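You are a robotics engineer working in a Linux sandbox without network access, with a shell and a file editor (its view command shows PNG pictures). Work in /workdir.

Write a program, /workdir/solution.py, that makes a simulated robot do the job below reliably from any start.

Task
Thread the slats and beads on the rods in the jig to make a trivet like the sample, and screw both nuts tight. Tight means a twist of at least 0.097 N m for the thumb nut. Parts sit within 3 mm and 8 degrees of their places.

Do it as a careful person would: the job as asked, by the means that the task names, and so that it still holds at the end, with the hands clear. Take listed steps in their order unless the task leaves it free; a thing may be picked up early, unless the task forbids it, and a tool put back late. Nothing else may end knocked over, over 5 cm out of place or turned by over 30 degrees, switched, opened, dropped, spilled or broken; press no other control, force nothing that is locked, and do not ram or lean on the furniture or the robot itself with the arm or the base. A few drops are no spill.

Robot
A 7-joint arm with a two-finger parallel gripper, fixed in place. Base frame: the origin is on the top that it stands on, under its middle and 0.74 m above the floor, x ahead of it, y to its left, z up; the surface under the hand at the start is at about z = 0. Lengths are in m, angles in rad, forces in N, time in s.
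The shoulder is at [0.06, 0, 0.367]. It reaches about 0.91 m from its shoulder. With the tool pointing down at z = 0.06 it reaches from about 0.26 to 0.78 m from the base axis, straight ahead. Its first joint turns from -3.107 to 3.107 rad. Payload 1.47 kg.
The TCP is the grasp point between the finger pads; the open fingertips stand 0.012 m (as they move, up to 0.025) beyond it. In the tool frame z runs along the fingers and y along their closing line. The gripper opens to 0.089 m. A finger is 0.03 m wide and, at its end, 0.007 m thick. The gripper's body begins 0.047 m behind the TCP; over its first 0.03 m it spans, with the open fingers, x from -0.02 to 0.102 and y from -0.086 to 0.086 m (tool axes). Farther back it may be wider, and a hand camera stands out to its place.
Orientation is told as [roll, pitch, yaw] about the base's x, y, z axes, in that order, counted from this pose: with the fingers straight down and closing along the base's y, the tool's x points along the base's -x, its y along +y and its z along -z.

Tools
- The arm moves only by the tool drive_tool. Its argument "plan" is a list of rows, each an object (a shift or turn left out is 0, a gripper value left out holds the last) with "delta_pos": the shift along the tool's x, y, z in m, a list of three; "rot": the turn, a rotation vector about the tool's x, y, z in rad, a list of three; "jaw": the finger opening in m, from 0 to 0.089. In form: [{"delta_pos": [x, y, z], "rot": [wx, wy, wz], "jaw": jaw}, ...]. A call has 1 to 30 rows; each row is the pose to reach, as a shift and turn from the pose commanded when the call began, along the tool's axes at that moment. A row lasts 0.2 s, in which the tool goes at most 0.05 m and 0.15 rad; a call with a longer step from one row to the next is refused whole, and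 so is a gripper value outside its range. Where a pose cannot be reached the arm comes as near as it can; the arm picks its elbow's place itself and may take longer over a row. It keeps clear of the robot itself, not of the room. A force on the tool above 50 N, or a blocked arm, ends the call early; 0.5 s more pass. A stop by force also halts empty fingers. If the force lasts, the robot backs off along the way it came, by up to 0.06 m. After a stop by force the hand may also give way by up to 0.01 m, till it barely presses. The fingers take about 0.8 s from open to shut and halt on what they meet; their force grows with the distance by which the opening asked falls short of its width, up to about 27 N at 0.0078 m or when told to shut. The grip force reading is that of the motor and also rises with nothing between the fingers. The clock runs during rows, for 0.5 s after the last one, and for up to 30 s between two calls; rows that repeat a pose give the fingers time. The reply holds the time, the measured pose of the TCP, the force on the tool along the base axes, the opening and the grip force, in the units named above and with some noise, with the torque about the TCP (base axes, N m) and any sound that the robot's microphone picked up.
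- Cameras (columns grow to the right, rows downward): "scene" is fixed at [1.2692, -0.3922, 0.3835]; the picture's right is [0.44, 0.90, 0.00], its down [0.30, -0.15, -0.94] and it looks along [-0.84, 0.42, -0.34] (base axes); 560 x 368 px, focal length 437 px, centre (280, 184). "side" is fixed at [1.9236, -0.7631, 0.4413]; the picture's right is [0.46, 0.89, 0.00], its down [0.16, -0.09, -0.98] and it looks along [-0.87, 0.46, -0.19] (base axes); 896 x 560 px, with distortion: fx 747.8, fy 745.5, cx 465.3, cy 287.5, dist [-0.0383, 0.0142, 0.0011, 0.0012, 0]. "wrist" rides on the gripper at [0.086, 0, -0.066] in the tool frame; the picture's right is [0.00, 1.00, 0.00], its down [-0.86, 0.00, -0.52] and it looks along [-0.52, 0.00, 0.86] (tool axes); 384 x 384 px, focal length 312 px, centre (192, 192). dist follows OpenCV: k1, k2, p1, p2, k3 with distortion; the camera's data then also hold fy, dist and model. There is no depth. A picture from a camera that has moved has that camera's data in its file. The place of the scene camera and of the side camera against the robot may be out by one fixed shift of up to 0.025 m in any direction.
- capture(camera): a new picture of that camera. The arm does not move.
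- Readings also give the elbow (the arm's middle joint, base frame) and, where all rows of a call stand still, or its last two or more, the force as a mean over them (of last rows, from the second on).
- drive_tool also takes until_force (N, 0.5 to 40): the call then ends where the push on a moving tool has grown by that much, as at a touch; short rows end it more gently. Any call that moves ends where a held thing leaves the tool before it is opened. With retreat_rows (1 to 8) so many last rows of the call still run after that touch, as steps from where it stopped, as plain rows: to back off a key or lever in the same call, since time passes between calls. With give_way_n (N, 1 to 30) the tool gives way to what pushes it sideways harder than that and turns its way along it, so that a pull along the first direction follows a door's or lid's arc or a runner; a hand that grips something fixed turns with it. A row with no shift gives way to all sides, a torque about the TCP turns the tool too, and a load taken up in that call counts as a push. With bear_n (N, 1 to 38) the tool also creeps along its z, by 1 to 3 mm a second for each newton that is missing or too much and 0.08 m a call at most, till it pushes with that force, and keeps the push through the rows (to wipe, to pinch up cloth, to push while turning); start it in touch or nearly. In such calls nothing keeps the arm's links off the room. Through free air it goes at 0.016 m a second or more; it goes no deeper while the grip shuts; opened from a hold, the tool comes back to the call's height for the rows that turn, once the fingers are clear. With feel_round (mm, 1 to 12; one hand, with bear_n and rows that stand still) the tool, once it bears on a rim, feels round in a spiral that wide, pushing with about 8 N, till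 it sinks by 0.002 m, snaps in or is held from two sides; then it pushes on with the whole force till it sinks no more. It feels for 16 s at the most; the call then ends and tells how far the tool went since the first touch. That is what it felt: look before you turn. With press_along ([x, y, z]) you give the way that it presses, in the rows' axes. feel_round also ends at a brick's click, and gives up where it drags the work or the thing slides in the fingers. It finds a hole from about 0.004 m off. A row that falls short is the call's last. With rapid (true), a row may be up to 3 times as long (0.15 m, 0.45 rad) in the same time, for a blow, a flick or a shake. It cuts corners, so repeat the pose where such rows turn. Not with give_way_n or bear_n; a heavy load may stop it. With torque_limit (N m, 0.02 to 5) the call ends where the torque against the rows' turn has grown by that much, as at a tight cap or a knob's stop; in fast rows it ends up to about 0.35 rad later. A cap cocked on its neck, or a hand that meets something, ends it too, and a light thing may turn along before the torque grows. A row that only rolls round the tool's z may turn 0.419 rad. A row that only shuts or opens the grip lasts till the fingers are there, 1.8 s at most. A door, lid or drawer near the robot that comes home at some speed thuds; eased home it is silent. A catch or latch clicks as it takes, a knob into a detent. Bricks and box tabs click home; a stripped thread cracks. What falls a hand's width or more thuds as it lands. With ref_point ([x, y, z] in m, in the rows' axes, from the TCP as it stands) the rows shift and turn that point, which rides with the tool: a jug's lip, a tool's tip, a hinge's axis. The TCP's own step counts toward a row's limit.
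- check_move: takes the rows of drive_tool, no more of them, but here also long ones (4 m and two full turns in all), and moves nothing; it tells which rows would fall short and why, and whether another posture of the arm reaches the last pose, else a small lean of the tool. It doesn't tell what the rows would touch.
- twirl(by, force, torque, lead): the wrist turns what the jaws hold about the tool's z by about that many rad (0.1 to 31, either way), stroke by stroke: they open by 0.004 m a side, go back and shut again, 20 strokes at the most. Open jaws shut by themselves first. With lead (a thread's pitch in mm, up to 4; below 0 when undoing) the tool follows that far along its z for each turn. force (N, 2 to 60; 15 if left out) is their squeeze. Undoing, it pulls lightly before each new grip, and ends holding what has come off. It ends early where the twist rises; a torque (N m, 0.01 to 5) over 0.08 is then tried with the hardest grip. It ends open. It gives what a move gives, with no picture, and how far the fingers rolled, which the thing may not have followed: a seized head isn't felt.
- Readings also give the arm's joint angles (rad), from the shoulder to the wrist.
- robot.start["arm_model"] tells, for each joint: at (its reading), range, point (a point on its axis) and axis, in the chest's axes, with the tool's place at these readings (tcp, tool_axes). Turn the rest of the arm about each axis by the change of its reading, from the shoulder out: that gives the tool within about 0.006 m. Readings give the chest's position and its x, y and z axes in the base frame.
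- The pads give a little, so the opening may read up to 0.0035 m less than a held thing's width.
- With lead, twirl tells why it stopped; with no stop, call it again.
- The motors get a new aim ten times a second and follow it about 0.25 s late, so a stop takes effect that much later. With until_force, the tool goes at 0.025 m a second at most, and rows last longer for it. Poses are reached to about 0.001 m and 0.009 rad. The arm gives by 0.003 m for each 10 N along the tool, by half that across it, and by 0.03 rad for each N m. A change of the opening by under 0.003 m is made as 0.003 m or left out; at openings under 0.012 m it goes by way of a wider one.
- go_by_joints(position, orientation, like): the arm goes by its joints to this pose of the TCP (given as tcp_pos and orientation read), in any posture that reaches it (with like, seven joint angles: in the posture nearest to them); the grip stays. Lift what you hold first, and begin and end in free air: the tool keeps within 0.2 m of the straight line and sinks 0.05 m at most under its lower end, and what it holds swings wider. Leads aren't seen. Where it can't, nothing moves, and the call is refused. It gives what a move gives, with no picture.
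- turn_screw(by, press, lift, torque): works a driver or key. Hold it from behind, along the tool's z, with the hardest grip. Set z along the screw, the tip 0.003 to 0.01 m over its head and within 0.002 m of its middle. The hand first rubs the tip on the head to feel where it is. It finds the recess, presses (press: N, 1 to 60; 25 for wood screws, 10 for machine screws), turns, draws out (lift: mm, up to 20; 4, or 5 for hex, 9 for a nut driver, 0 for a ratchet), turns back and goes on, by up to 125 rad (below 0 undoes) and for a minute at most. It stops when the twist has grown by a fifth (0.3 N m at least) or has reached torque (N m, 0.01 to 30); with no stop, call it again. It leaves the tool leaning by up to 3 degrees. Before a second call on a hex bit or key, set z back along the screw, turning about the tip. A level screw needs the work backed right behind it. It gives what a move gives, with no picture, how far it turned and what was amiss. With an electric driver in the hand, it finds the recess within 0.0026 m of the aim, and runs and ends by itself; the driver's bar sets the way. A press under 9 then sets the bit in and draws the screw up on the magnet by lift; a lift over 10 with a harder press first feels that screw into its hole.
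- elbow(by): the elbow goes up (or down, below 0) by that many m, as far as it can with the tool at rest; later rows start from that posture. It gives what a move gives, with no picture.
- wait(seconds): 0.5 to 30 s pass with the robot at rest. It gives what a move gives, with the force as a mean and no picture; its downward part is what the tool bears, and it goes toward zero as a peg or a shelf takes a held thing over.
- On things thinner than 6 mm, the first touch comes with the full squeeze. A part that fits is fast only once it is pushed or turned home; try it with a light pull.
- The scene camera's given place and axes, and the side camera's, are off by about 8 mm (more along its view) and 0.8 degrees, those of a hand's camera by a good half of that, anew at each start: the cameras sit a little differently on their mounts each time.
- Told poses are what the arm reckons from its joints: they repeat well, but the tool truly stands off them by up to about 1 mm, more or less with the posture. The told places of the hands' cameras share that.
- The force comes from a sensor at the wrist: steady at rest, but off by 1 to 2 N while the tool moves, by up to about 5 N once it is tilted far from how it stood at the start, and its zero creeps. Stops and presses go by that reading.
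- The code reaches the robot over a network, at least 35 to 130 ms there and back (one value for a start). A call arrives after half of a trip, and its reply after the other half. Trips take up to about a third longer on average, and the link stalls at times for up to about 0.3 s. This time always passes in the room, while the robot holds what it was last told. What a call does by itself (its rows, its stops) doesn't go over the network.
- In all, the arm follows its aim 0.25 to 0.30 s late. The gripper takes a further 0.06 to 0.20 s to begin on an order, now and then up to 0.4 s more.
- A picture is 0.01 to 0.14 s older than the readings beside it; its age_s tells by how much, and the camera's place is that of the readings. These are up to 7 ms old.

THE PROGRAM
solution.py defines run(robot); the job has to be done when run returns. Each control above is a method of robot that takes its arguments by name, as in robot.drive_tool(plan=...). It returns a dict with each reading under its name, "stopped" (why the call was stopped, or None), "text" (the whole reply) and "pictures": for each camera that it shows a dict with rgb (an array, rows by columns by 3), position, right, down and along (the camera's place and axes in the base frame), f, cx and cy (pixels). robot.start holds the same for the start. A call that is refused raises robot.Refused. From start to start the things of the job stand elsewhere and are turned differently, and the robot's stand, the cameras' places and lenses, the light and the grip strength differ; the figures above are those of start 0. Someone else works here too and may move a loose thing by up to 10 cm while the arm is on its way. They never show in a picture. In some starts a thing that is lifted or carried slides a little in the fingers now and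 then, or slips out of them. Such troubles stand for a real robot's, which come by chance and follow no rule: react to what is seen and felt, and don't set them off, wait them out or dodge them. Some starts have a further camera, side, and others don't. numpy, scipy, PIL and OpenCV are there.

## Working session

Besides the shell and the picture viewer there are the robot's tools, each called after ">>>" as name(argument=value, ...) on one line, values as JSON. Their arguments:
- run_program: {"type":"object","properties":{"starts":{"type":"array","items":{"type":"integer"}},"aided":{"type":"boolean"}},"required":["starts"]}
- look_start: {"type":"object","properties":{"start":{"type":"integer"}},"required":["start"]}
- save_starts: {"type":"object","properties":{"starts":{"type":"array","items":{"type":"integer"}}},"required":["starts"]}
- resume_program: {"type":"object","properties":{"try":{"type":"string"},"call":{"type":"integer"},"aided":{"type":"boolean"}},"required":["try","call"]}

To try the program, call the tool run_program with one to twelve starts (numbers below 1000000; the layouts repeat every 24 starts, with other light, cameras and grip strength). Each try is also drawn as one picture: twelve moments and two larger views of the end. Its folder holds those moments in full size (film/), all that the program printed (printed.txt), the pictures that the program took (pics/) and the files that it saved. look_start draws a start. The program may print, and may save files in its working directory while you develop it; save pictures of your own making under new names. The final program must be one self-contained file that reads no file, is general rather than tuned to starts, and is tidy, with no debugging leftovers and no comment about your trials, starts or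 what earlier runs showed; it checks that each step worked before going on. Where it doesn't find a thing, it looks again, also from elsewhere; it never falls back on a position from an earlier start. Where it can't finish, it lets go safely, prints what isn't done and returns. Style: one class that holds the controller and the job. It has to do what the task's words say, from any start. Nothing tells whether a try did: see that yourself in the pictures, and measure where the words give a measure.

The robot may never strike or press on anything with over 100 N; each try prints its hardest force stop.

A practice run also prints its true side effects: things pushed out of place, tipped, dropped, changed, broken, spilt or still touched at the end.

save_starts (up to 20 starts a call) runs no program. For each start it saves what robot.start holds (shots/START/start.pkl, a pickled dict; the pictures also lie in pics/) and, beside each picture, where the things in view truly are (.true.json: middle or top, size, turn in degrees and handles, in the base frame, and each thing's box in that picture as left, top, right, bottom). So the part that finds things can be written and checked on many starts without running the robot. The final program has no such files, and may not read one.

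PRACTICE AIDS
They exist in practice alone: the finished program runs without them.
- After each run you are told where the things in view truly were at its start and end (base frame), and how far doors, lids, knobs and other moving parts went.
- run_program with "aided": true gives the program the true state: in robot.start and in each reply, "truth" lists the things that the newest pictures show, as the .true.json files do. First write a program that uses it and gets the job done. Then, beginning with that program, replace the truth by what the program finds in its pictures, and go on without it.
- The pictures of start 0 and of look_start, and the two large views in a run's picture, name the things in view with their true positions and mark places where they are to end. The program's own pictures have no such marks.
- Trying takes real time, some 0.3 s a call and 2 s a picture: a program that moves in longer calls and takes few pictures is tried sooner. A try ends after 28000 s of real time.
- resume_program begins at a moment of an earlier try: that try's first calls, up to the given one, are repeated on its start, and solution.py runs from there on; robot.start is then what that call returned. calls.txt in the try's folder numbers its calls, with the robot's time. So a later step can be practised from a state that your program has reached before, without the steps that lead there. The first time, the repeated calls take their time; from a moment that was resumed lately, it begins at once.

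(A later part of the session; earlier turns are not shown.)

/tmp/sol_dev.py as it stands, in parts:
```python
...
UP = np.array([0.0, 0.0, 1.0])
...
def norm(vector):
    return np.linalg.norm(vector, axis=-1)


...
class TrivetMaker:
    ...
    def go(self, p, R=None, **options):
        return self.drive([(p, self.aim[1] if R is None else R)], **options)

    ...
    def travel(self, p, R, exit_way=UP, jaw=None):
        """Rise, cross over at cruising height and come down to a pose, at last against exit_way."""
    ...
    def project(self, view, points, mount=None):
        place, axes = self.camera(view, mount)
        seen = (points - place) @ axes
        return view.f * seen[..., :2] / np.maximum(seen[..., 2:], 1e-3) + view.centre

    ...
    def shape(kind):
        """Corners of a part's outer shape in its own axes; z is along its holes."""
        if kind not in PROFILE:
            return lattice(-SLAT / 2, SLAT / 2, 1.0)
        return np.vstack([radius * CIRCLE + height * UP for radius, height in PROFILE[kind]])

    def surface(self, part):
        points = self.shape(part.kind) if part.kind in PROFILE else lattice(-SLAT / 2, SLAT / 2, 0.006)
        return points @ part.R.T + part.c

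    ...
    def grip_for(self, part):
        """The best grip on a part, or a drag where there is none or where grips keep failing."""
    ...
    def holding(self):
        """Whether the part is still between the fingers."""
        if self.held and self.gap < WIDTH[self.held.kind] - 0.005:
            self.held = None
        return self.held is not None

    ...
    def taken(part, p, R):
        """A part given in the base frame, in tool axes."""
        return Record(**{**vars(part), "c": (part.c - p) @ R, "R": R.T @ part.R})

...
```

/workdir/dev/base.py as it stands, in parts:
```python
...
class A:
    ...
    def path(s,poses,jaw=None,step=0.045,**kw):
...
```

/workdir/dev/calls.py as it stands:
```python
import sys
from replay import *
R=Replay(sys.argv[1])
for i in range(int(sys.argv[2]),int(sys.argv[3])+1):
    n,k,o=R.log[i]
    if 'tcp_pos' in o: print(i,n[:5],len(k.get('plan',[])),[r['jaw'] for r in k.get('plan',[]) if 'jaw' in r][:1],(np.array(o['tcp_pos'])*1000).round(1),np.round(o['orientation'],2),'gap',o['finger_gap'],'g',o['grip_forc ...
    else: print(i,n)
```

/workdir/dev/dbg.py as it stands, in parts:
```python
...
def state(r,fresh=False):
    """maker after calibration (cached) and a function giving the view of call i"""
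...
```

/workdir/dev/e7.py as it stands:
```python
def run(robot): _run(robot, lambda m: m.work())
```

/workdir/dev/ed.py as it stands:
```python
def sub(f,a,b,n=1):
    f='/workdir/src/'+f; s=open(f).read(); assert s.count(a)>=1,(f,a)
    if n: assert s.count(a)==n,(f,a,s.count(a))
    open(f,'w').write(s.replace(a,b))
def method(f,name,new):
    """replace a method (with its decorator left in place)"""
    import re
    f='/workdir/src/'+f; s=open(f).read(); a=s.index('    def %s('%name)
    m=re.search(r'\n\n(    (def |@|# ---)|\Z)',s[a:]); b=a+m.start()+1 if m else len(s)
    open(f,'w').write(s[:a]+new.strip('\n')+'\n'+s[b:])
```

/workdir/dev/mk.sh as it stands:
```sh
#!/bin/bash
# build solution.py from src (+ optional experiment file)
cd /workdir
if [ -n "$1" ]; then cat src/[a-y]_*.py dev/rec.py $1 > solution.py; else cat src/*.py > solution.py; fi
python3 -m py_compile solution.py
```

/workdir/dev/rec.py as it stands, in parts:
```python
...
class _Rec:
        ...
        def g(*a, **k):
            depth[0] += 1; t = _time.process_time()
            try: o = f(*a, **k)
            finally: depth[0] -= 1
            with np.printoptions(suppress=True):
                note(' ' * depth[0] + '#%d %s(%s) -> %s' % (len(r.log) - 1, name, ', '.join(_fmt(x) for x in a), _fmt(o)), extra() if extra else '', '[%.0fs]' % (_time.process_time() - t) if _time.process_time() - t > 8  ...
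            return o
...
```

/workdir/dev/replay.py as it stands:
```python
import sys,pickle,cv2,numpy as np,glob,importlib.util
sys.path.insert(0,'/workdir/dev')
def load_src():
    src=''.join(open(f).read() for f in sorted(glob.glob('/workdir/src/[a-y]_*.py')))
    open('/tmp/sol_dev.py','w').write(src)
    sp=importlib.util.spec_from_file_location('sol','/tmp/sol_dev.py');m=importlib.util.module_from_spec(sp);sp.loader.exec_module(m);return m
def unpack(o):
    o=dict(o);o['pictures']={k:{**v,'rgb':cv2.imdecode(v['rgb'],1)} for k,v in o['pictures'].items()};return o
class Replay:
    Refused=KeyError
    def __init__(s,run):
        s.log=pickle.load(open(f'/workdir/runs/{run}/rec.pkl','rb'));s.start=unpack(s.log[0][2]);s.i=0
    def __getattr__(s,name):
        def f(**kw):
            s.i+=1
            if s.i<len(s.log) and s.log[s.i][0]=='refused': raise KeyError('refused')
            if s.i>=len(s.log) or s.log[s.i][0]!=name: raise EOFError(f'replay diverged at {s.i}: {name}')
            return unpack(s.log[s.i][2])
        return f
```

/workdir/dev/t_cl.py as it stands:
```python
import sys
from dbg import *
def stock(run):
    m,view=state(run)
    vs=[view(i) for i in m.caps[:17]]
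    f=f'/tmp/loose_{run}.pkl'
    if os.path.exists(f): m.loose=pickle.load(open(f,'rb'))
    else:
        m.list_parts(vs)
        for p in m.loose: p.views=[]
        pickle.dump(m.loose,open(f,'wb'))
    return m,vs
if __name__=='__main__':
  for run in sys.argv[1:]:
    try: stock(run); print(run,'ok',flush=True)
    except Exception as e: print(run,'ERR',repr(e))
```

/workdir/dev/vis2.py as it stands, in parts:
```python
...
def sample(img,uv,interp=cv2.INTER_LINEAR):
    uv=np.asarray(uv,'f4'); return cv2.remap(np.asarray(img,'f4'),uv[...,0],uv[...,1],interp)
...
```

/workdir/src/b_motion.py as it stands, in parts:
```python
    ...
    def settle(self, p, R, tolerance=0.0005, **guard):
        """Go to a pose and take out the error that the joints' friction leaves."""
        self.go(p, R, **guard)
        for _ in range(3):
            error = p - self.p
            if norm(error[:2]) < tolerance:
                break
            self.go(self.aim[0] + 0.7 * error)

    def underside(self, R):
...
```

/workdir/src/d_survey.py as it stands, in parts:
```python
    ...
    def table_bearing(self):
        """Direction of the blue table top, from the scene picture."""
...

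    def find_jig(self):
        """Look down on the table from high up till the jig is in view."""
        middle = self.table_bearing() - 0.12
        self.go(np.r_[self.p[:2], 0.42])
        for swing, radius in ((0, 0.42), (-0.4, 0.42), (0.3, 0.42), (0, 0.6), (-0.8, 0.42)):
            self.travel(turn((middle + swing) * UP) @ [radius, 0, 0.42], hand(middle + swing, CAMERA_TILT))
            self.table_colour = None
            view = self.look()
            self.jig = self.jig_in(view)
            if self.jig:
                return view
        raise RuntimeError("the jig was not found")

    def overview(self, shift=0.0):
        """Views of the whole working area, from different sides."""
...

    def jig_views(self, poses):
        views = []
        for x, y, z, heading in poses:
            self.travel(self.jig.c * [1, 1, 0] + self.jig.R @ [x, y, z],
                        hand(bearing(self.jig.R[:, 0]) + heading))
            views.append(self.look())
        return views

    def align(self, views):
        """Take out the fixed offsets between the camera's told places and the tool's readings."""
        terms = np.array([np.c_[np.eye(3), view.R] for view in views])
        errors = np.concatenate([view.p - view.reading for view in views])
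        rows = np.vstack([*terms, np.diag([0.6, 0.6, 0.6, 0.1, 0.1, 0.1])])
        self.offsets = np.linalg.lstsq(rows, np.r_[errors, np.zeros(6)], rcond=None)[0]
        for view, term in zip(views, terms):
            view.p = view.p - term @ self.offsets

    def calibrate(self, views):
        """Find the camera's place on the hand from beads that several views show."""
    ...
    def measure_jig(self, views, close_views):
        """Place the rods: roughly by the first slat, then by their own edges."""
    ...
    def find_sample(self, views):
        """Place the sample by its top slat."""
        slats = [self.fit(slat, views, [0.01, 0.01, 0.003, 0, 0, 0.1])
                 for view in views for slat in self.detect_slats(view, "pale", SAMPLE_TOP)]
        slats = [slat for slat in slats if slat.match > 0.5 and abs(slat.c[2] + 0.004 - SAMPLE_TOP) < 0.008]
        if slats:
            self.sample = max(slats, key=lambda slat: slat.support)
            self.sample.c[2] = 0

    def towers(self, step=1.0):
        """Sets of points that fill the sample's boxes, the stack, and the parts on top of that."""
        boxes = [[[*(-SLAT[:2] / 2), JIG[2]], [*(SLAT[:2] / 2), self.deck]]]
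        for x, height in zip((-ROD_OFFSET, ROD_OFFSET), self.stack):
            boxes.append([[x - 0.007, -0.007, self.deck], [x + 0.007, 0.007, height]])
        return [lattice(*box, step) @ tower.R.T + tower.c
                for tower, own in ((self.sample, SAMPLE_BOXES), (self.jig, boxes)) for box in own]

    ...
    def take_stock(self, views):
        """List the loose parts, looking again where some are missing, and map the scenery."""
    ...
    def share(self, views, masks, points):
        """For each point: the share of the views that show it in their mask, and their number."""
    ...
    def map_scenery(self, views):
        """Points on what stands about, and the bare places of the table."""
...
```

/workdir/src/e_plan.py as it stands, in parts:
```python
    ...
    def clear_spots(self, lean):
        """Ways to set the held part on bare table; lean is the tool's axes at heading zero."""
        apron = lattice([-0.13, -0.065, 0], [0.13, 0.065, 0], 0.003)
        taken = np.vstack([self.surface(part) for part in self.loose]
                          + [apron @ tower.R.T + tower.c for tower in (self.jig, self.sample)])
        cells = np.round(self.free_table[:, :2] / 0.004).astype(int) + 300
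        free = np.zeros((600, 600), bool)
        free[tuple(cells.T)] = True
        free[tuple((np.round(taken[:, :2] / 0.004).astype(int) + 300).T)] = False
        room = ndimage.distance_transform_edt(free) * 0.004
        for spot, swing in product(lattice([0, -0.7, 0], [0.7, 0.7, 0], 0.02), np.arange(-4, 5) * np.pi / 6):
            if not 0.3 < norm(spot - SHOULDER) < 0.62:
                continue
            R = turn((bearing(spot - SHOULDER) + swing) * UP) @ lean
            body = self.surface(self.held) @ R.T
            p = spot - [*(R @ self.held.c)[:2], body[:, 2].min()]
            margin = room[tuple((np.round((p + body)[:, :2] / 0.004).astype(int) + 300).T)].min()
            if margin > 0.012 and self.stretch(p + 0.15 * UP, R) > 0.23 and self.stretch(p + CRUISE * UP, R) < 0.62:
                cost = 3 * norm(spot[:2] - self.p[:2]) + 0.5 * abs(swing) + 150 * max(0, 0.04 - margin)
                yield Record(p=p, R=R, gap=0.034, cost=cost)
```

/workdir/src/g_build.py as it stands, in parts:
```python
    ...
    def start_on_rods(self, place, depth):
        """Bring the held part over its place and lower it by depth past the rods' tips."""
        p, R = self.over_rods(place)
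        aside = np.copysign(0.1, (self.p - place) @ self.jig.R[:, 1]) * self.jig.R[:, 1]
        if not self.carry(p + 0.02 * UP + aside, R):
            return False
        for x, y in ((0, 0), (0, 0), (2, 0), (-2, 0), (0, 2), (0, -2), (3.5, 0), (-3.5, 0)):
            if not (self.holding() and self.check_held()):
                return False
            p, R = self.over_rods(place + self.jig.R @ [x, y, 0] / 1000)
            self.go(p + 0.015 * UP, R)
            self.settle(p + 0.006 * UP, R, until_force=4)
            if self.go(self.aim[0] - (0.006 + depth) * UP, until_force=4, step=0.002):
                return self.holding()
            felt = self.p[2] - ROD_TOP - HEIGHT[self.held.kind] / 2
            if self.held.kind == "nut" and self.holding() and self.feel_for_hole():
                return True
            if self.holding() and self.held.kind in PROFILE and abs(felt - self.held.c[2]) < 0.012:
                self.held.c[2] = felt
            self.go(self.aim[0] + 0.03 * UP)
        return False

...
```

View /workdir/view/dbg.png

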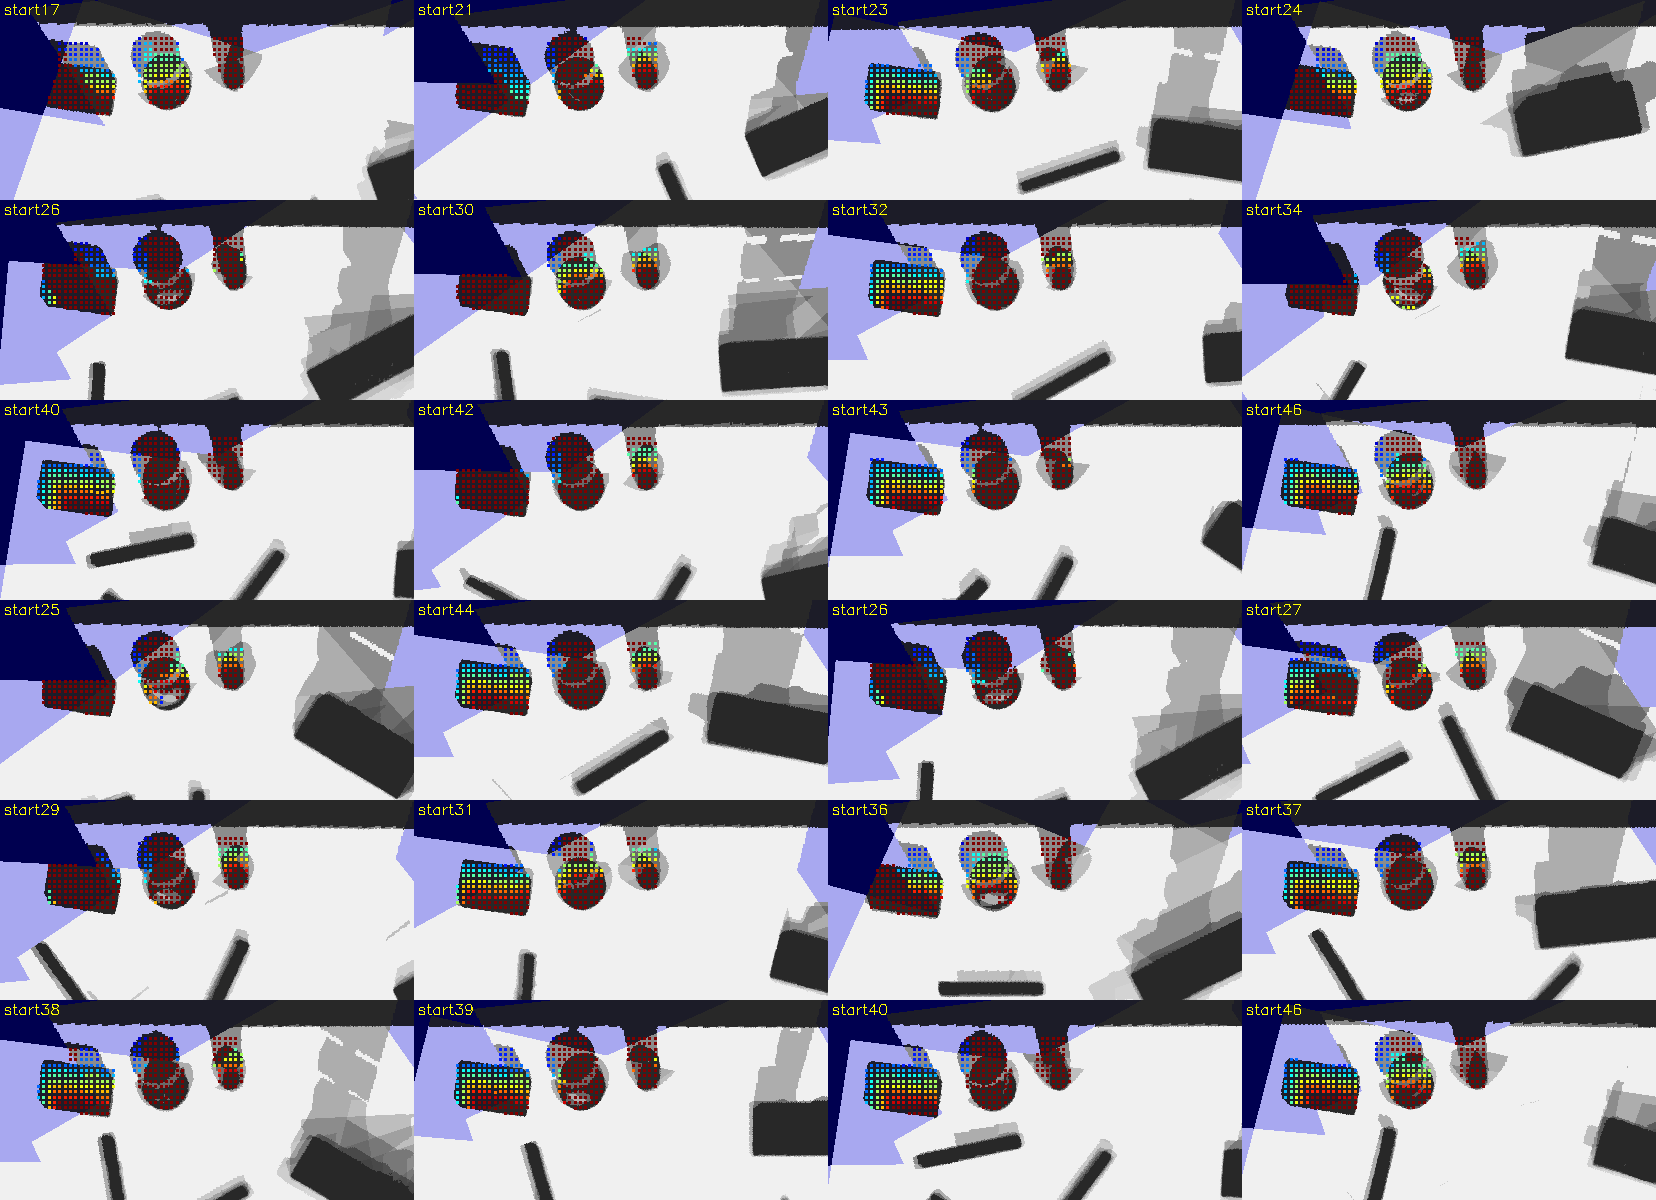

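```bash
cd /workdir/dev; python3 - <<'E'
from ed import *
method('d_survey.py','clutter','''
    def clutter(self, views, across, edge):
        """Points on the other things that stand toward the wall, each taken to be tall."""
        masks = [self.mask(view, "table").astype(np.uint8) for view in views]
        known = self.towers() + [self.surface(part) for part in self.loose]
        for (view, mask), body in product(zip(views, masks), known):
            hull = cv2.convexHull(self.project(view, body).clip(-2000, 2000).round().astype(np.int32))
            cv2.fillConvexPoly(mask, hull, 1)
            cv2.polylines(mask, [hull], True, 1, 5)
        floor = (self.jig.c + np.arange(-0.15, 0.4, 0.004)[:, None, None] * self.jig.R[:, 0]
                 + np.arange(0.25, edge - 0.01, 0.004)[:, None] * across)
        bare, counts = self.share(views, masks, floor.reshape(-1, 3))
        covered = ndimage.binary_closing(((bare < 0.55) & (counts > 0)).reshape(floor.shape[:2]), np.ones((3, 3)))
        covered = ndimage.binary_opening(covered, np.ones((5, 5)))
        rim = floor[covered & ~ndimage.binary_erosion(covered)]
        return np.vstack([rim + height * UP for height in np.arange(1, 12) * 0.01])
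''')
E
cat > /tmp/t5.py <<'E'
import sys; sys.path.insert(0,'/workdir/dev')
from t_cl import *
import time
for run in sys.argv[1:]:
    m,vs=stock(run); m.map_scenery(vs); across=m.jig.R[:,1]
    out=[]
    S=m.scenery
    cl=m.clutter; m.clutter=lambda *a: np.zeros((0,3)); m.map_scenery(vs); S0=m.scenery
    for p in m.loose:
        if (p.c-m.jig.c)@across<0.17: continue
        m.scenery=S0; g0=m.grip_for(p); m.scenery=S; g=m.grip_for(p)
        f=lambda g: 'None' if not g else '%.1f%s%s'%(g.cost,'sq' if getattr(g,'square',0) else '','DRAG' if g.gap==0 else '')
        out.append('%s@%.0f %s->%s'%(p.kind,(p.c-m.jig.c)@across*1000,f(g0),f(g)))
    print(run,len(S)-len(S0),' | '.join(out),flush=True)
E
(python3 /tmp/t5.py $(head -12 /tmp/rl) > /tmp/o1 &) ; python3 /tmp/t5.py $(tail -12 /tmp/rl) > /tmp/o2; sleep 10; cat /tmp/o1 /tmp/o2
```

```text
019_start17 2299 bead@194 0.0sq->0.0sq
019_start21 2343 pale@181 0.5sq->0.5sq
019_start23 2288 dark@242 0.4sq->0.4sq | nut@173 0.0sq->0.0sq | bead@189 0.1sq->0.1sq | bead@179 0.3sq->0.3sq
019_start24 2277 
019_start26 2365 dark@178 27.1->27.1
019_start30 2046 pale@182 0.0sq->0.0sq | pale@193 4.9->4.9
019_start32 2321 pale@226 0.4sq->0.4sq
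019_start34 2134 dark@186 4.2->4.2 | bead@173 0.0sq->0.0sq
019_start40 2387 pale@208 0.6sq->0.6sq | pale@273 7.3->11.5
019_start42 2200 pale@180 0.6sq->0.6sq | dark@193 4.4->4.4
019_start43 2255 pale@193 0.7sq->0.7sq | pale@173 8.0->8.0
019_start46 2288 pale@229 13.7->13.7
020_start25 2101 dark@176 3.8->3.8
020_start44 2299 pale@257 0.5sq->0.5sq
021_start26 2321 dark@179 27.3->27.3
021_start27 2310 pale@252 0.3sq->0.3sq | dark@231 0.4sq->0.4sq
021_start29 2277 pale@216 0.7sq->0.7sq | dark@219 8.5->8.5 | bead@182 0.0sq->0.0sq
021_start31 2244 dark@193 0.7sq->0.7sq | nut@175 0.0sq->0.0sq
021_start36 2409 pale@217 3.8->3.8
021_start37 2299 pale@194 0.6sq->0.6sq | dark@235 5.2->5.2
021_start38 2343 pale@177 0.4sq->0.4sq | pale@219 5.4->5.4
021_start39 2332 pale@209 4.7->4.7 | bead@193 0.0sq->0.0sq
021_start40 2376 pale@208 0.6sq->0.6sq | pale@272 7.3->11.5
021_start46 2211 pale@230 13.7->13.7
```

```bash
cd /workdir/dev; sed -n '/#[6-9][0-9] /p;/#1[01][0-9] /p' ../runs/021_start36/notes.txt | cut -c1-220; python3 calls.py 021_start36 72 106
```

```text
#64 take_stock([17]) -> None 
  #64 grip_for(bead[ 493.2 -233.9    6.3] y0 t0 m0.91 h0.87 v9) -> pose[ 501. -229.   28.] tilt 0 gap 28 cost 2.5 room 7.8 sq True  
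  #72 measure(bead[ 493.6 -234.3    6.3] y0 t0 m0.66 h1.92 v9, [namespace(p=array([ 0.4804078 , -0.1944) -> True TRUE black bead [ 493. -235.    6.] y147 t0 
  #72 grip_for(bead[ 493.6 -234.3    6.3] y0 t0 m0.66 h1.92 v9) -> pose[ 502. -229.   28.] tilt 0 gap 28 cost 2.5 room 7.9 sq True  
 #76 pick(bead[ 493.6 -234.3    6.3] y0 t0 m0.66 h1.92 v9) -> True gap 13.6 held bead[-9.8  0.  22.3] y0 t0 m0.66 h1.92 v9 
  #78 check_held() -> True bead[-11.1   0.   22.3] y142 t0 m0.68 h1.92 v9 
    #81 drive stopped at [ 440.1 -257.1  199.3] aim [ 439.61 -257.1   197.6 ] F [ 0.2  0.2 -0.3] stopped in row 6: the force on the tool changed by as much as was asked; the commanded pos
  #83 check_held() -> True bead[-7.5  0.  19. ] y-107 t0 m0.95 h1.92 v9 
    #89 drive stopped at [ 436.9 -254.   201.5] aim [ 437.23 -253.9   193.67] F [0.3 0.  0.3] stopped in row 4: the force on the tool changed by as much as was asked; the commanded pos
  #91 check_held() -> True bead[-9.9  0.  21.2] y141 t0 m0.84 h1.92 v9 
    #97 drive stopped at [ 439.7 -257.5  199.3] aim [ 440.08 -257.3   196.57] F [ 0.2  0.  -0.5] stopped in row 6: the force on the tool changed by as much as was asked; the commanded pos
  #99 check_held() -> True bead[-7.4  0.  19. ] y-102 t0 m0.96 h1.92 v9 
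    #102 drive stopped at [ 435.9 -253.1  201.5] aim [ 435.6  -253.11  194.3 ] F [ 0.4 -0.3  0.2] stopped in row 4: the force on the tool changed by as much as was asked; the commanded pos
  #104 check_held() -> True bead[-9.9  0.  21.2] y73 t0 m0.83 h1.92 v9 
 #107 start_on_rods([ 431.7 -249.3    0. ], 0.0050) -> True  
 #113 seen_seated(bead, [ 431.7 -249.3    0. ], 0.0265) -> True  
#113 add(bead, [0]) -> None  
  #113 grip_for(bead[ 545.8 -404.5    6.3] y0 t0 m0.79 h1.06 v9) -> pose[ 546. -405.   28.] tilt 0 gap 28 cost 0.0 room 20.0 sq True  
72 capture
73 drive 2 [0.028] [ 502.  -229.4   73.1] [ 0.    0.   -2.59] gap 0.0279 g 0.1 F [0.1, 0.0, -0.2] [0.0, 0.01, 0.01] t 113.9 None
74 drive 1 [] [ 502.  -229.5   48.8] [ 0.    0.   -2.59] gap 0.0279 g 0.0 F [0.2, 0.0, -0.2] [0.0, 0.02, -0.01] t 115.5 None
75 drive 5 [] [ 501.9 -229.    28.6] [ 0.    0.   -2.59] gap 0.0279 g 0.0 F [0.1, -0.1, -0.1] [0.01, 0.0, 0.0] t 117.1 None
76 drive 2 [0] [ 501.9 -229.    28.6] [ 0.    0.   -2.59] gap 0.0136 g 27.9 F [0.1, -0.1, 0.0] [-0.01, 0.01, 0.0] t 118.5 None
77 drive 20 [] [ 509.4 -185.1  222.4] [0.   0.   2.36] gap 0.0133 g 28.3 F [0.2, -0.2, -0.3] [0.02, 0.03, 0.0] t 123.2 None
78 capture
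79 drive 4 [] [ 439.5 -256.7  217.2] [0.   0.   2.36] gap 0.0133 g 28.1 F [0.2, 0.1, -0.3] [-0.03, 0.03, 0.0] t 124.7 None
80 drive 1 [] [ 439.6 -256.9  208.4] [0.   0.   2.36] gap 0.0133 g 27.7 F [0.2, 0.0, -0.2] [0.01, 0.04, 0.0] t 125.7 None
81 drive 6 [] [ 440.1 -257.1  199.3] [0.   0.   2.36] gap 0.0133 g 27.9 F [0.2, 0.2, -0.3] [-0.01, 0.05, 0.0] t 127.7 stopped in row 6: the force on
82 drive 2 [] [ 439.1 -257.6  229.6] [0.   0.   2.36] gap 0.0133 g 27.5 F [0.3, 0.1, -0.2] [-0.01, 0.03, 0.01] t 128.7 None
83 capture
84 drive 2 [] [ 436.4 -254.7  214.5] [0.   0.   2.36] gap 0.0133 g 27.3 F [0.2, -0.1, -0.3] [0.01, 0.02, 0.0] t 129.8 None
85 drive 1 [] [ 436.7 -255.1  205.7] [0.   0.   2.36] gap 0.0133 g 28.3 F [0.0, 0.0, -0.3] [-0.01, 0.0, 0.01] t 130.7 None
86 drive 2 [] [ 436.6 -254.   205.5] [0.   0.   2.36] gap 0.0133 g 28.0 F [0.2, -0.1, -0.2] [-0.01, 0.02, 0.01] t 131.8 None
87 drive 2 [] [ 437.5 -255.4  205.6] [0.   0.   2.36] gap 0.0133 g 28.1 F [0.0, -0.1, -0.2] [0.01, -0.01, 0.01] t 132.8 None
88 drive 2 [] [ 436.7 -253.9  205.4] [0.   0.   2.36] gap 0.0133 g 28.1 F [0.1, -0.2, -0.2] [0.03, 0.0, 0.01] t 133.8 None
89 drive 6 [] [ 436.9 -254.   201.5] [0.   0.   2.36] gap 0.0133 g 27.9 F [0.3, 0.0, 0.3] [-0.01, 0.03, 0.01] t 135.2 stopped in row 4: the force on
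90 drive 2 [] [ 436.3 -254.6  231.2] [0.   0.   2.36] gap 0.0133 g 28.0 F [0.3, 0.0, -0.4] [0.0, 0.03, 0.0] t 136.2 None
91 capture
92 drive 2 [] [ 439.2 -258.   216.4] [0.   0.   2.36] gap 0.0133 g 27.9 F [0.1, -0.1, -0.3] [0.01, 0.01, 0.01] t 137.3 None
93 drive 1 [] [ 439.4 -257.9  207.1] [0.   0.   2.36] gap 0.0133 g 28.2 F [0.2, -0.2, -0.3] [0.01, 0.01, 0.01] t 138.2 None
94 drive 2 [] [ 440.8 -257.5  207.1] [0.   0.   2.36] gap 0.0133 g 28.4 F [0.2, -0.1, -0.2] [0.01, 0.02, 0.01] t 139.2 None
95 drive 2 [] [ 440.5 -258.1  208.2] [0.   0.   2.36] gap 0.0133 g 27.9 F [0.2, 0.0, -0.4] [-0.01, 0.02, 0.01] t 140.2 None
96 drive 2 [] [ 439.1 -257.5  207.9] [0.   0.   2.36] gap 0.0133 g 27.8 F [0.2, -0.1, -0.2] [0.01, 0.02, 0.01] t 141.2 None
97 drive 6 [] [ 439.7 -257.5  199.3] [0.   0.   2.36] gap 0.0133 g 28.2 F [0.2, 0.0, -0.5] [-0.01, 0.02, 0.0] t 143.2 stopped in row 6: the force on
98 drive 2 [] [ 439.7 -258.   229.6] [0.   0.   2.36] gap 0.0133 g 27.5 F [0.2, -0.2, -0.3] [0.02, 0.02, 0.01] t 144.2 None
99 capture
100 drive 2 [] [ 435.7 -253.   214.4] [-0.01 -0.    2.35] gap 0.0133 g 28.2 F [0.0, -0.3, -0.3] [0.03, 0.0, 0.02] t 145.3 None
101 drive 1 [] [ 435.6 -253.3  205.2] [-0.01 -0.    2.35] gap 0.0133 g 28.0 F [0.0, 0.0, -0.4] [0.0, 0.0, 0.0] t 146.2 None
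102 drive 6 [] [ 435.9 -253.1  201.5] [-0.01 -0.    2.35] gap 0.0133 g 27.8 F [0.4, -0.3, 0.2] [0.01, 0.03, 0.01] t 147.7 stopped in row 4: the force on
103 drive 2 [] [ 435.3 -252.9  231.2] [-0.01 -0.    2.35] gap 0.0133 g 27.3 F [0.2, -0.1, -0.4] [0.01, 0.02, 0.0] t 148.7 None
104 capture
105 drive 2 [] [ 440.2 -255.3  216.4] [0.   0.   2.36] gap 0.0133 g 27.8 F [0.4, -0.1, -0.2] [-0.01, 0.05, 0.01] t 149.7 None
106 drive 1 [] [ 440.  -254.9  207.2] [0.   0.   2.36] gap 0.0133 g 28.3 F [0.2, -0.2, -0.4] [0.02, 0.01, 0.01] t 150.7 None
```

```bash
cd /workdir/dev; python3 - <<'E'
from ed import *
sub('e_plan.py','''                cost = 3 * norm(spot[:2] - self.p[:2]) + 0.5 * abs(swing) + 150 * max(0, 0.04 - margin)
''','''                aside = abs((p + body - self.jig.c) @ self.jig.R[:, 1]).max()
                cost = (3 * norm(spot[:2] - self.p[:2]) + 0.5 * abs(swing) + 150 * max(0, 0.04 - margin)
                        + 40 * max(0, aside - 0.22))
''')
sub('g_build.py','''            self.go(p + 0.015 * UP, R)
            self.settle''','''            self.go(p + 0.015 * UP, R)
            if not self.holding():
                return False
            self.settle''')
sub('d_survey.py','''        self.offsets = np.linalg.lstsq(rows, np.r_[errors, np.zeros(6)], rcond=None)[0]
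        for view, term in zip(views, terms):
            view.p = view.p - term @ self.offsets
''','''        offsets = np.linalg.lstsq(rows, np.r_[errors, np.zeros(6)], rcond=None)[0]
        self.offsets += offsets
        for view, term in zip(views, terms):
            view.p = view.p - term @ offsets
''')
sub('d_survey.py','''    def find_jig(self):''','''    def find_jig(self, shift):''')
sub('d_survey.py','''        middle = self.table_bearing() - 0.12
''','''        middle = self.table_bearing() - 0.12 + 4 * shift
''')
sub('d_survey.py','''    def jig_views(self, poses):
        views = []
        for x, y, z, heading in poses:
            self.travel(self.jig.c * [1, 1, 0] + self.jig.R @ [x, y, z],''','''    def jig_views(self, poses, shift):
        views = []
        for x, y, z, heading in poses:
            self.travel(self.jig.c * [1, 1, 0] + self.jig.R @ [x - shift / 2, y, z + shift / 2],''')
sub('d_survey.py','''        if slats:
            self.sample = max(slats, key=lambda slat: slat.support)
            self.sample.c[2] = 0
''','''        if not slats:
            raise RuntimeError("the sample was not found")
        self.sample = max(slats, key=lambda slat: slat.support)
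        self.sample.c[2] = 0
''')
method('d_survey.py','survey','''
    def get_bearings(self, shift):
        """Calibrate the camera and place the jig and the sample. Returns the views taken."""
        views = [self.find_jig(shift)] + self.overview(shift)
        wood = [view.hue[cv2.erode((view.warm > 0.55).astype(np.uint8), np.ones((15, 15))) > 0] for view in views]
        self.wood_hue = np.median(np.concatenate(wood))
        views += self.jig_views([(0, -0.03, 0.27, -1.7), (0, 0.03, 0.27, 1.7)], shift)
        close_views = self.jig_views([(-0.01, 0.055, 0.25, 0), (-0.10, 0.055, 0.25, 0),
                                      (-0.10, -0.055, 0.25, 0), (-0.01, -0.055, 0.25, 0)], shift)
        self.align(views + close_views)
        self.calibrate(views + close_views)
        self.measure_jig(views, close_views + views[-2:])
        self.find_sample(views)
        return views + close_views

    def survey(self):
        """Map the work place, looking again from other places where that fails."""
        for shift in (0, 0.04, 0.02):
            try:
                return self.take_stock(self.get_bearings(shift))
            except RuntimeError as problem:
                print(f"Looking again: {problem}.")
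        raise RuntimeError("the work place could not be measured")
''')
E
sed -n '/#6[89][0-9] /p;/#7[0-4][0-9] /p' ../runs/021_start31/notes.txt | cut -c1-200; python3 calls.py 021_start31 690 704; grep -n -B8 -A6 'blocked' ../runs/021_start27/notes.txt | cut -c1-230
```

```text
 #686 measure(nut[455.1 153.4   8.6] y0 t0 m0.90 h0.00 v4, [3]) -> True  
 #686 grip_for(nut[455.1 153.4   8.6] y0 t0 m0.90 h0.00 v4) -> pose[455. 153.  28.] tilt 0 gap 29 cost 0.0 room 20.0 sq True  
#690 pick(nut[455.1 153.4   8.6] y0 t0 m0.90 h0.00 v4) -> True gap 14.0 held nut[ 0.3  0.  19.7] y135 t0 m0.90 h0.00 v4 
  #692 check_held() -> True nut[ 0.1  0.  19.7] y31 t0 m0.92 h0.00 v4 
    #694 INJECT tip nut [432.2 -22.  208.4]
    #700 drive stopped at [433.2 -21.6 210.8] aim [431.09 -21.66 205.44] F [-2.6 -0.6 15.9] None
    #701 drive stopped at [433.  -21.8 211. ] aim [433.2 -21.6 201.3] F [-0.6 -0.7  1.9] stopped in row 3: the force on the tool changed by as much as was asked; the commanded pos
    #702 TEXT stopped in row 2: the held thing left the tool; the commanded pose is now the measured one
    #702 drive stopped at [433.2 -22.  240.8] aim [433.  -21.8 241. ] F [ 0.4 -0.6  0.2] stopped in row 2: the held thing left the tool; the commanded pose is now the measured one
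 #702 start_on_rods([432.2 -21.6   0. ], 0.0035) -> False  
 #705 nut_height([432.2 -21.6   0. ], 0.1786) -> 0.1779  
 #712 nut_height([432.2 -21.6   0. ], 0.1779) -> 0.1772  
 #719 nut_height([432.2 -21.6   0. ], 0.1772) -> 0.1762  
 #726 nut_height([432.2 -21.6   0. ], 0.1762) -> 0.1762  
 #733 nut_height([432.2 -21.6   0. ], 0.1762) -> 0.1755  
 #740 nut_height([432.2 -21.6   0. ], 0.1755) -> 0.1755  
 #747 nut_height([432.2 -21.6   0. ], 0.1755) -> 0.1746  
690 drive 2 [0] [455.  152.8  28.3] [ 0.   -0.   -2.78] gap 0.014 g 27.6 F [0.2, -0.6, 0.4] [0.1, 0.04, 0.01] t 922.2 None
691 drive 14 [] [432.7  78.  222.4] [0.   0.   3.14] gap 0.014 g 27.7 F [0.1, -0.4, 0.5] [0.08, 0.02, -0.02] t 925.6 None
692 capture
693 drive 4 [] [432.1 -22.2 217.3] [0.   0.   3.14] gap 0.014 g 27.6 F [0.1, -0.2, 0.2] [0.05, 0.01, 0.0] t 927.2 None
694 drive 1 [] [432.2 -22.  208.4] [0.   0.   3.14] gap 0.014 g 27.5 F [0.0, -0.6, -0.2] [0.09, 0.01, 0.01] t 928.2 None
695 drive 2 [0.022] [431.8 -21.9 208.4] [0.   0.   3.14] gap 0.022 g 0.0 F [0.0, -0.5, 0.4] [0.09, 0.01, 0.0] t 929.5 None
696 wait 0 [] [431.8 -21.9 208.4] [0.   0.   3.14] gap 0.022 g 0.1 F [-0.1, -0.5, 0.3] [0.08, -0.01, 0.01] t 930.6 None
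697 drive 2 [0] [433.1 -21.9 210.9] [0.   0.   3.14] gap 0.0 g 22.2 F [-0.4, -0.5, 5.0] [0.07, 0.01, 0.01] t 932.1 None
698 drive 2 [] [433.1 -21.9 210.9] [0.   0.   3.14] gap 0.0 g 22.1 F [-1.3, -0.4, 8.2] [0.07, 0.05, 0.01] t 933.1 None
699 drive 2 [] [433.1 -21.4 210.9] [0.   0.   3.14] gap 0.0 g 22.0 F [-2.0, -0.7, 12.0] [0.06, 0.07, 0.01] t 934.1 None
700 drive 2 [] [433.2 -21.6 210.8] [0.   0.01 3.14] gap 0.0 g 21.8 F [-2.6, -0.6, 15.9] [0.06, 0.08, 0.01] t 935.1 None
701 drive 5 [] [433.  -21.8 211. ] [0.   0.01 3.14] gap 0.0 g 21.4 F [-0.6, -0.7, 1.9] [0.1, 0.07, 0.0] t 936.1 stopped in row 3: the force on
702 drive 2 [] [433.2 -22.  240.8] [0.   0.01 3.14] gap 0.0 g 21.3 F [0.4, -0.6, 0.2] [0.11, 0.06, 0.0] t 937.0 stopped in row 2: the held thi
703 drive 2 [0.024] [433.  -22.  240.5] [0.   0.01 3.14] gap 0.0241 g 0.1 F [0.2, -0.5, 0.1] [0.09, 0.03, 0.0] t 938.4 None
704 drive 3 [] [432.1 -21.5 198.8] [0.   0.   3.08] gap 0.0241 g 0.1 F [-0.1, -0.1, 0.1] [0.02, -0.01, 0.0] t 939.5 None
242- #706 pick(bead[ 287.3 -200.2    6.3] y0 t0 m0.84 h1.51 v4) -> True gap 13.6 held bead[-0.3  0.  22.2] y45 t0 m0.84 h1.51 v4 
243-  #708 check_held() -> True bead[-1.1  0.  22.2] y-126 t0 m0.92 h1.51 v4 
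244-    #710 drive stopped at [500.3 -22.1 165.3] aim [500.32 -22.26 164.9 ] F [0.7 1.2 0.3] stopped in row 2: the force on the tool changed by as much as was asked; the commanded pos
245-    #710 INJECT deck bead [500.3 -22.1 165.3]
246- #719 start_on_rods([432.2 -22.1   0. ], 0.0050) -> True  
247- #726 seen_seated(bead, [432.2 -22.1   0. ], 0.1369) -> True  
248-#726 add(bead, [0]) -> None  
249-  #726 grip_for(bead[  81.6 -195.1    6.3] y0 t0 m0.90 h1.13 v2) -> pose[  82. -199.   30.] tilt 10 gap 28 cost 5.4 room 20.0 sq False  
250:    #731 TEXT stopped in row 1: the arm was blocked (arm near the robot's body); the commanded pose is now the measured one
251:    #731 drive stopped at [  82.  -199.6  286.6] aim [  82.07 -199.41   74.51] F [ 0.4  1.1 -0.6] stopped in row 1: the arm was blocked (arm near the robot's body); the commanded pose is n
252- #731 pick(bead[  81.6 -195.1    6.3] y0 t0 m0.90 h1.13 v2) -> False gap 28.4 held None 
253- #758 take_stock([10]) -> None 
254-      pale[ 782.  -217.5    7.5] y7 t0 m0.93 h1.07 v3
255-      nut[ 378.3 -120.3    8.6] y0 t0 m0.95 h0.00 v4
256-      nut[560.2 102.1   8.6] y0 t0 m0.93 h0.00 v4
257-      bead[  81.1 -195.     6.3] y0 t0 m0.92 h0.99 v2 
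```

```bash
cd /workdir/dev; python3 - <<'E'
from ed import *
sub('b_motion.py','''        self.go(p, R, **guard)
        for _ in range(3):
            error = p - self.p
            if norm(error[:2]) < tolerance:
                break
            self.go(self.aim[0] + 0.7 * error)
''','''        arrived = self.go(p, R, **guard)
        for _ in range(3):
            error = p - self.p
            if not arrived or norm(error[:2]) < tolerance:
                break
            arrived = self.go(self.aim[0] + 0.7 * error)
''')
E
cat > /tmp/t6.py <<'E'
import sys; sys.path.insert(0,'/workdir/dev')
from dbg import *
m,view=state(sys.argv[1],True); print(np.array(m.rods)*1000,m.sample.c*1000,m.offsets*1000)
E
python3 /tmp/t6.py 021_start38; cd ..; dev/mk.sh dev/e7.py
```

```text
[[482.7  -22.27   0.  ]
 [579.13 -21.61   0.  ]] [421.11 196.66   0.  ] [-0.18  0.53  0.13 -0.08  0.23  0.04]
```

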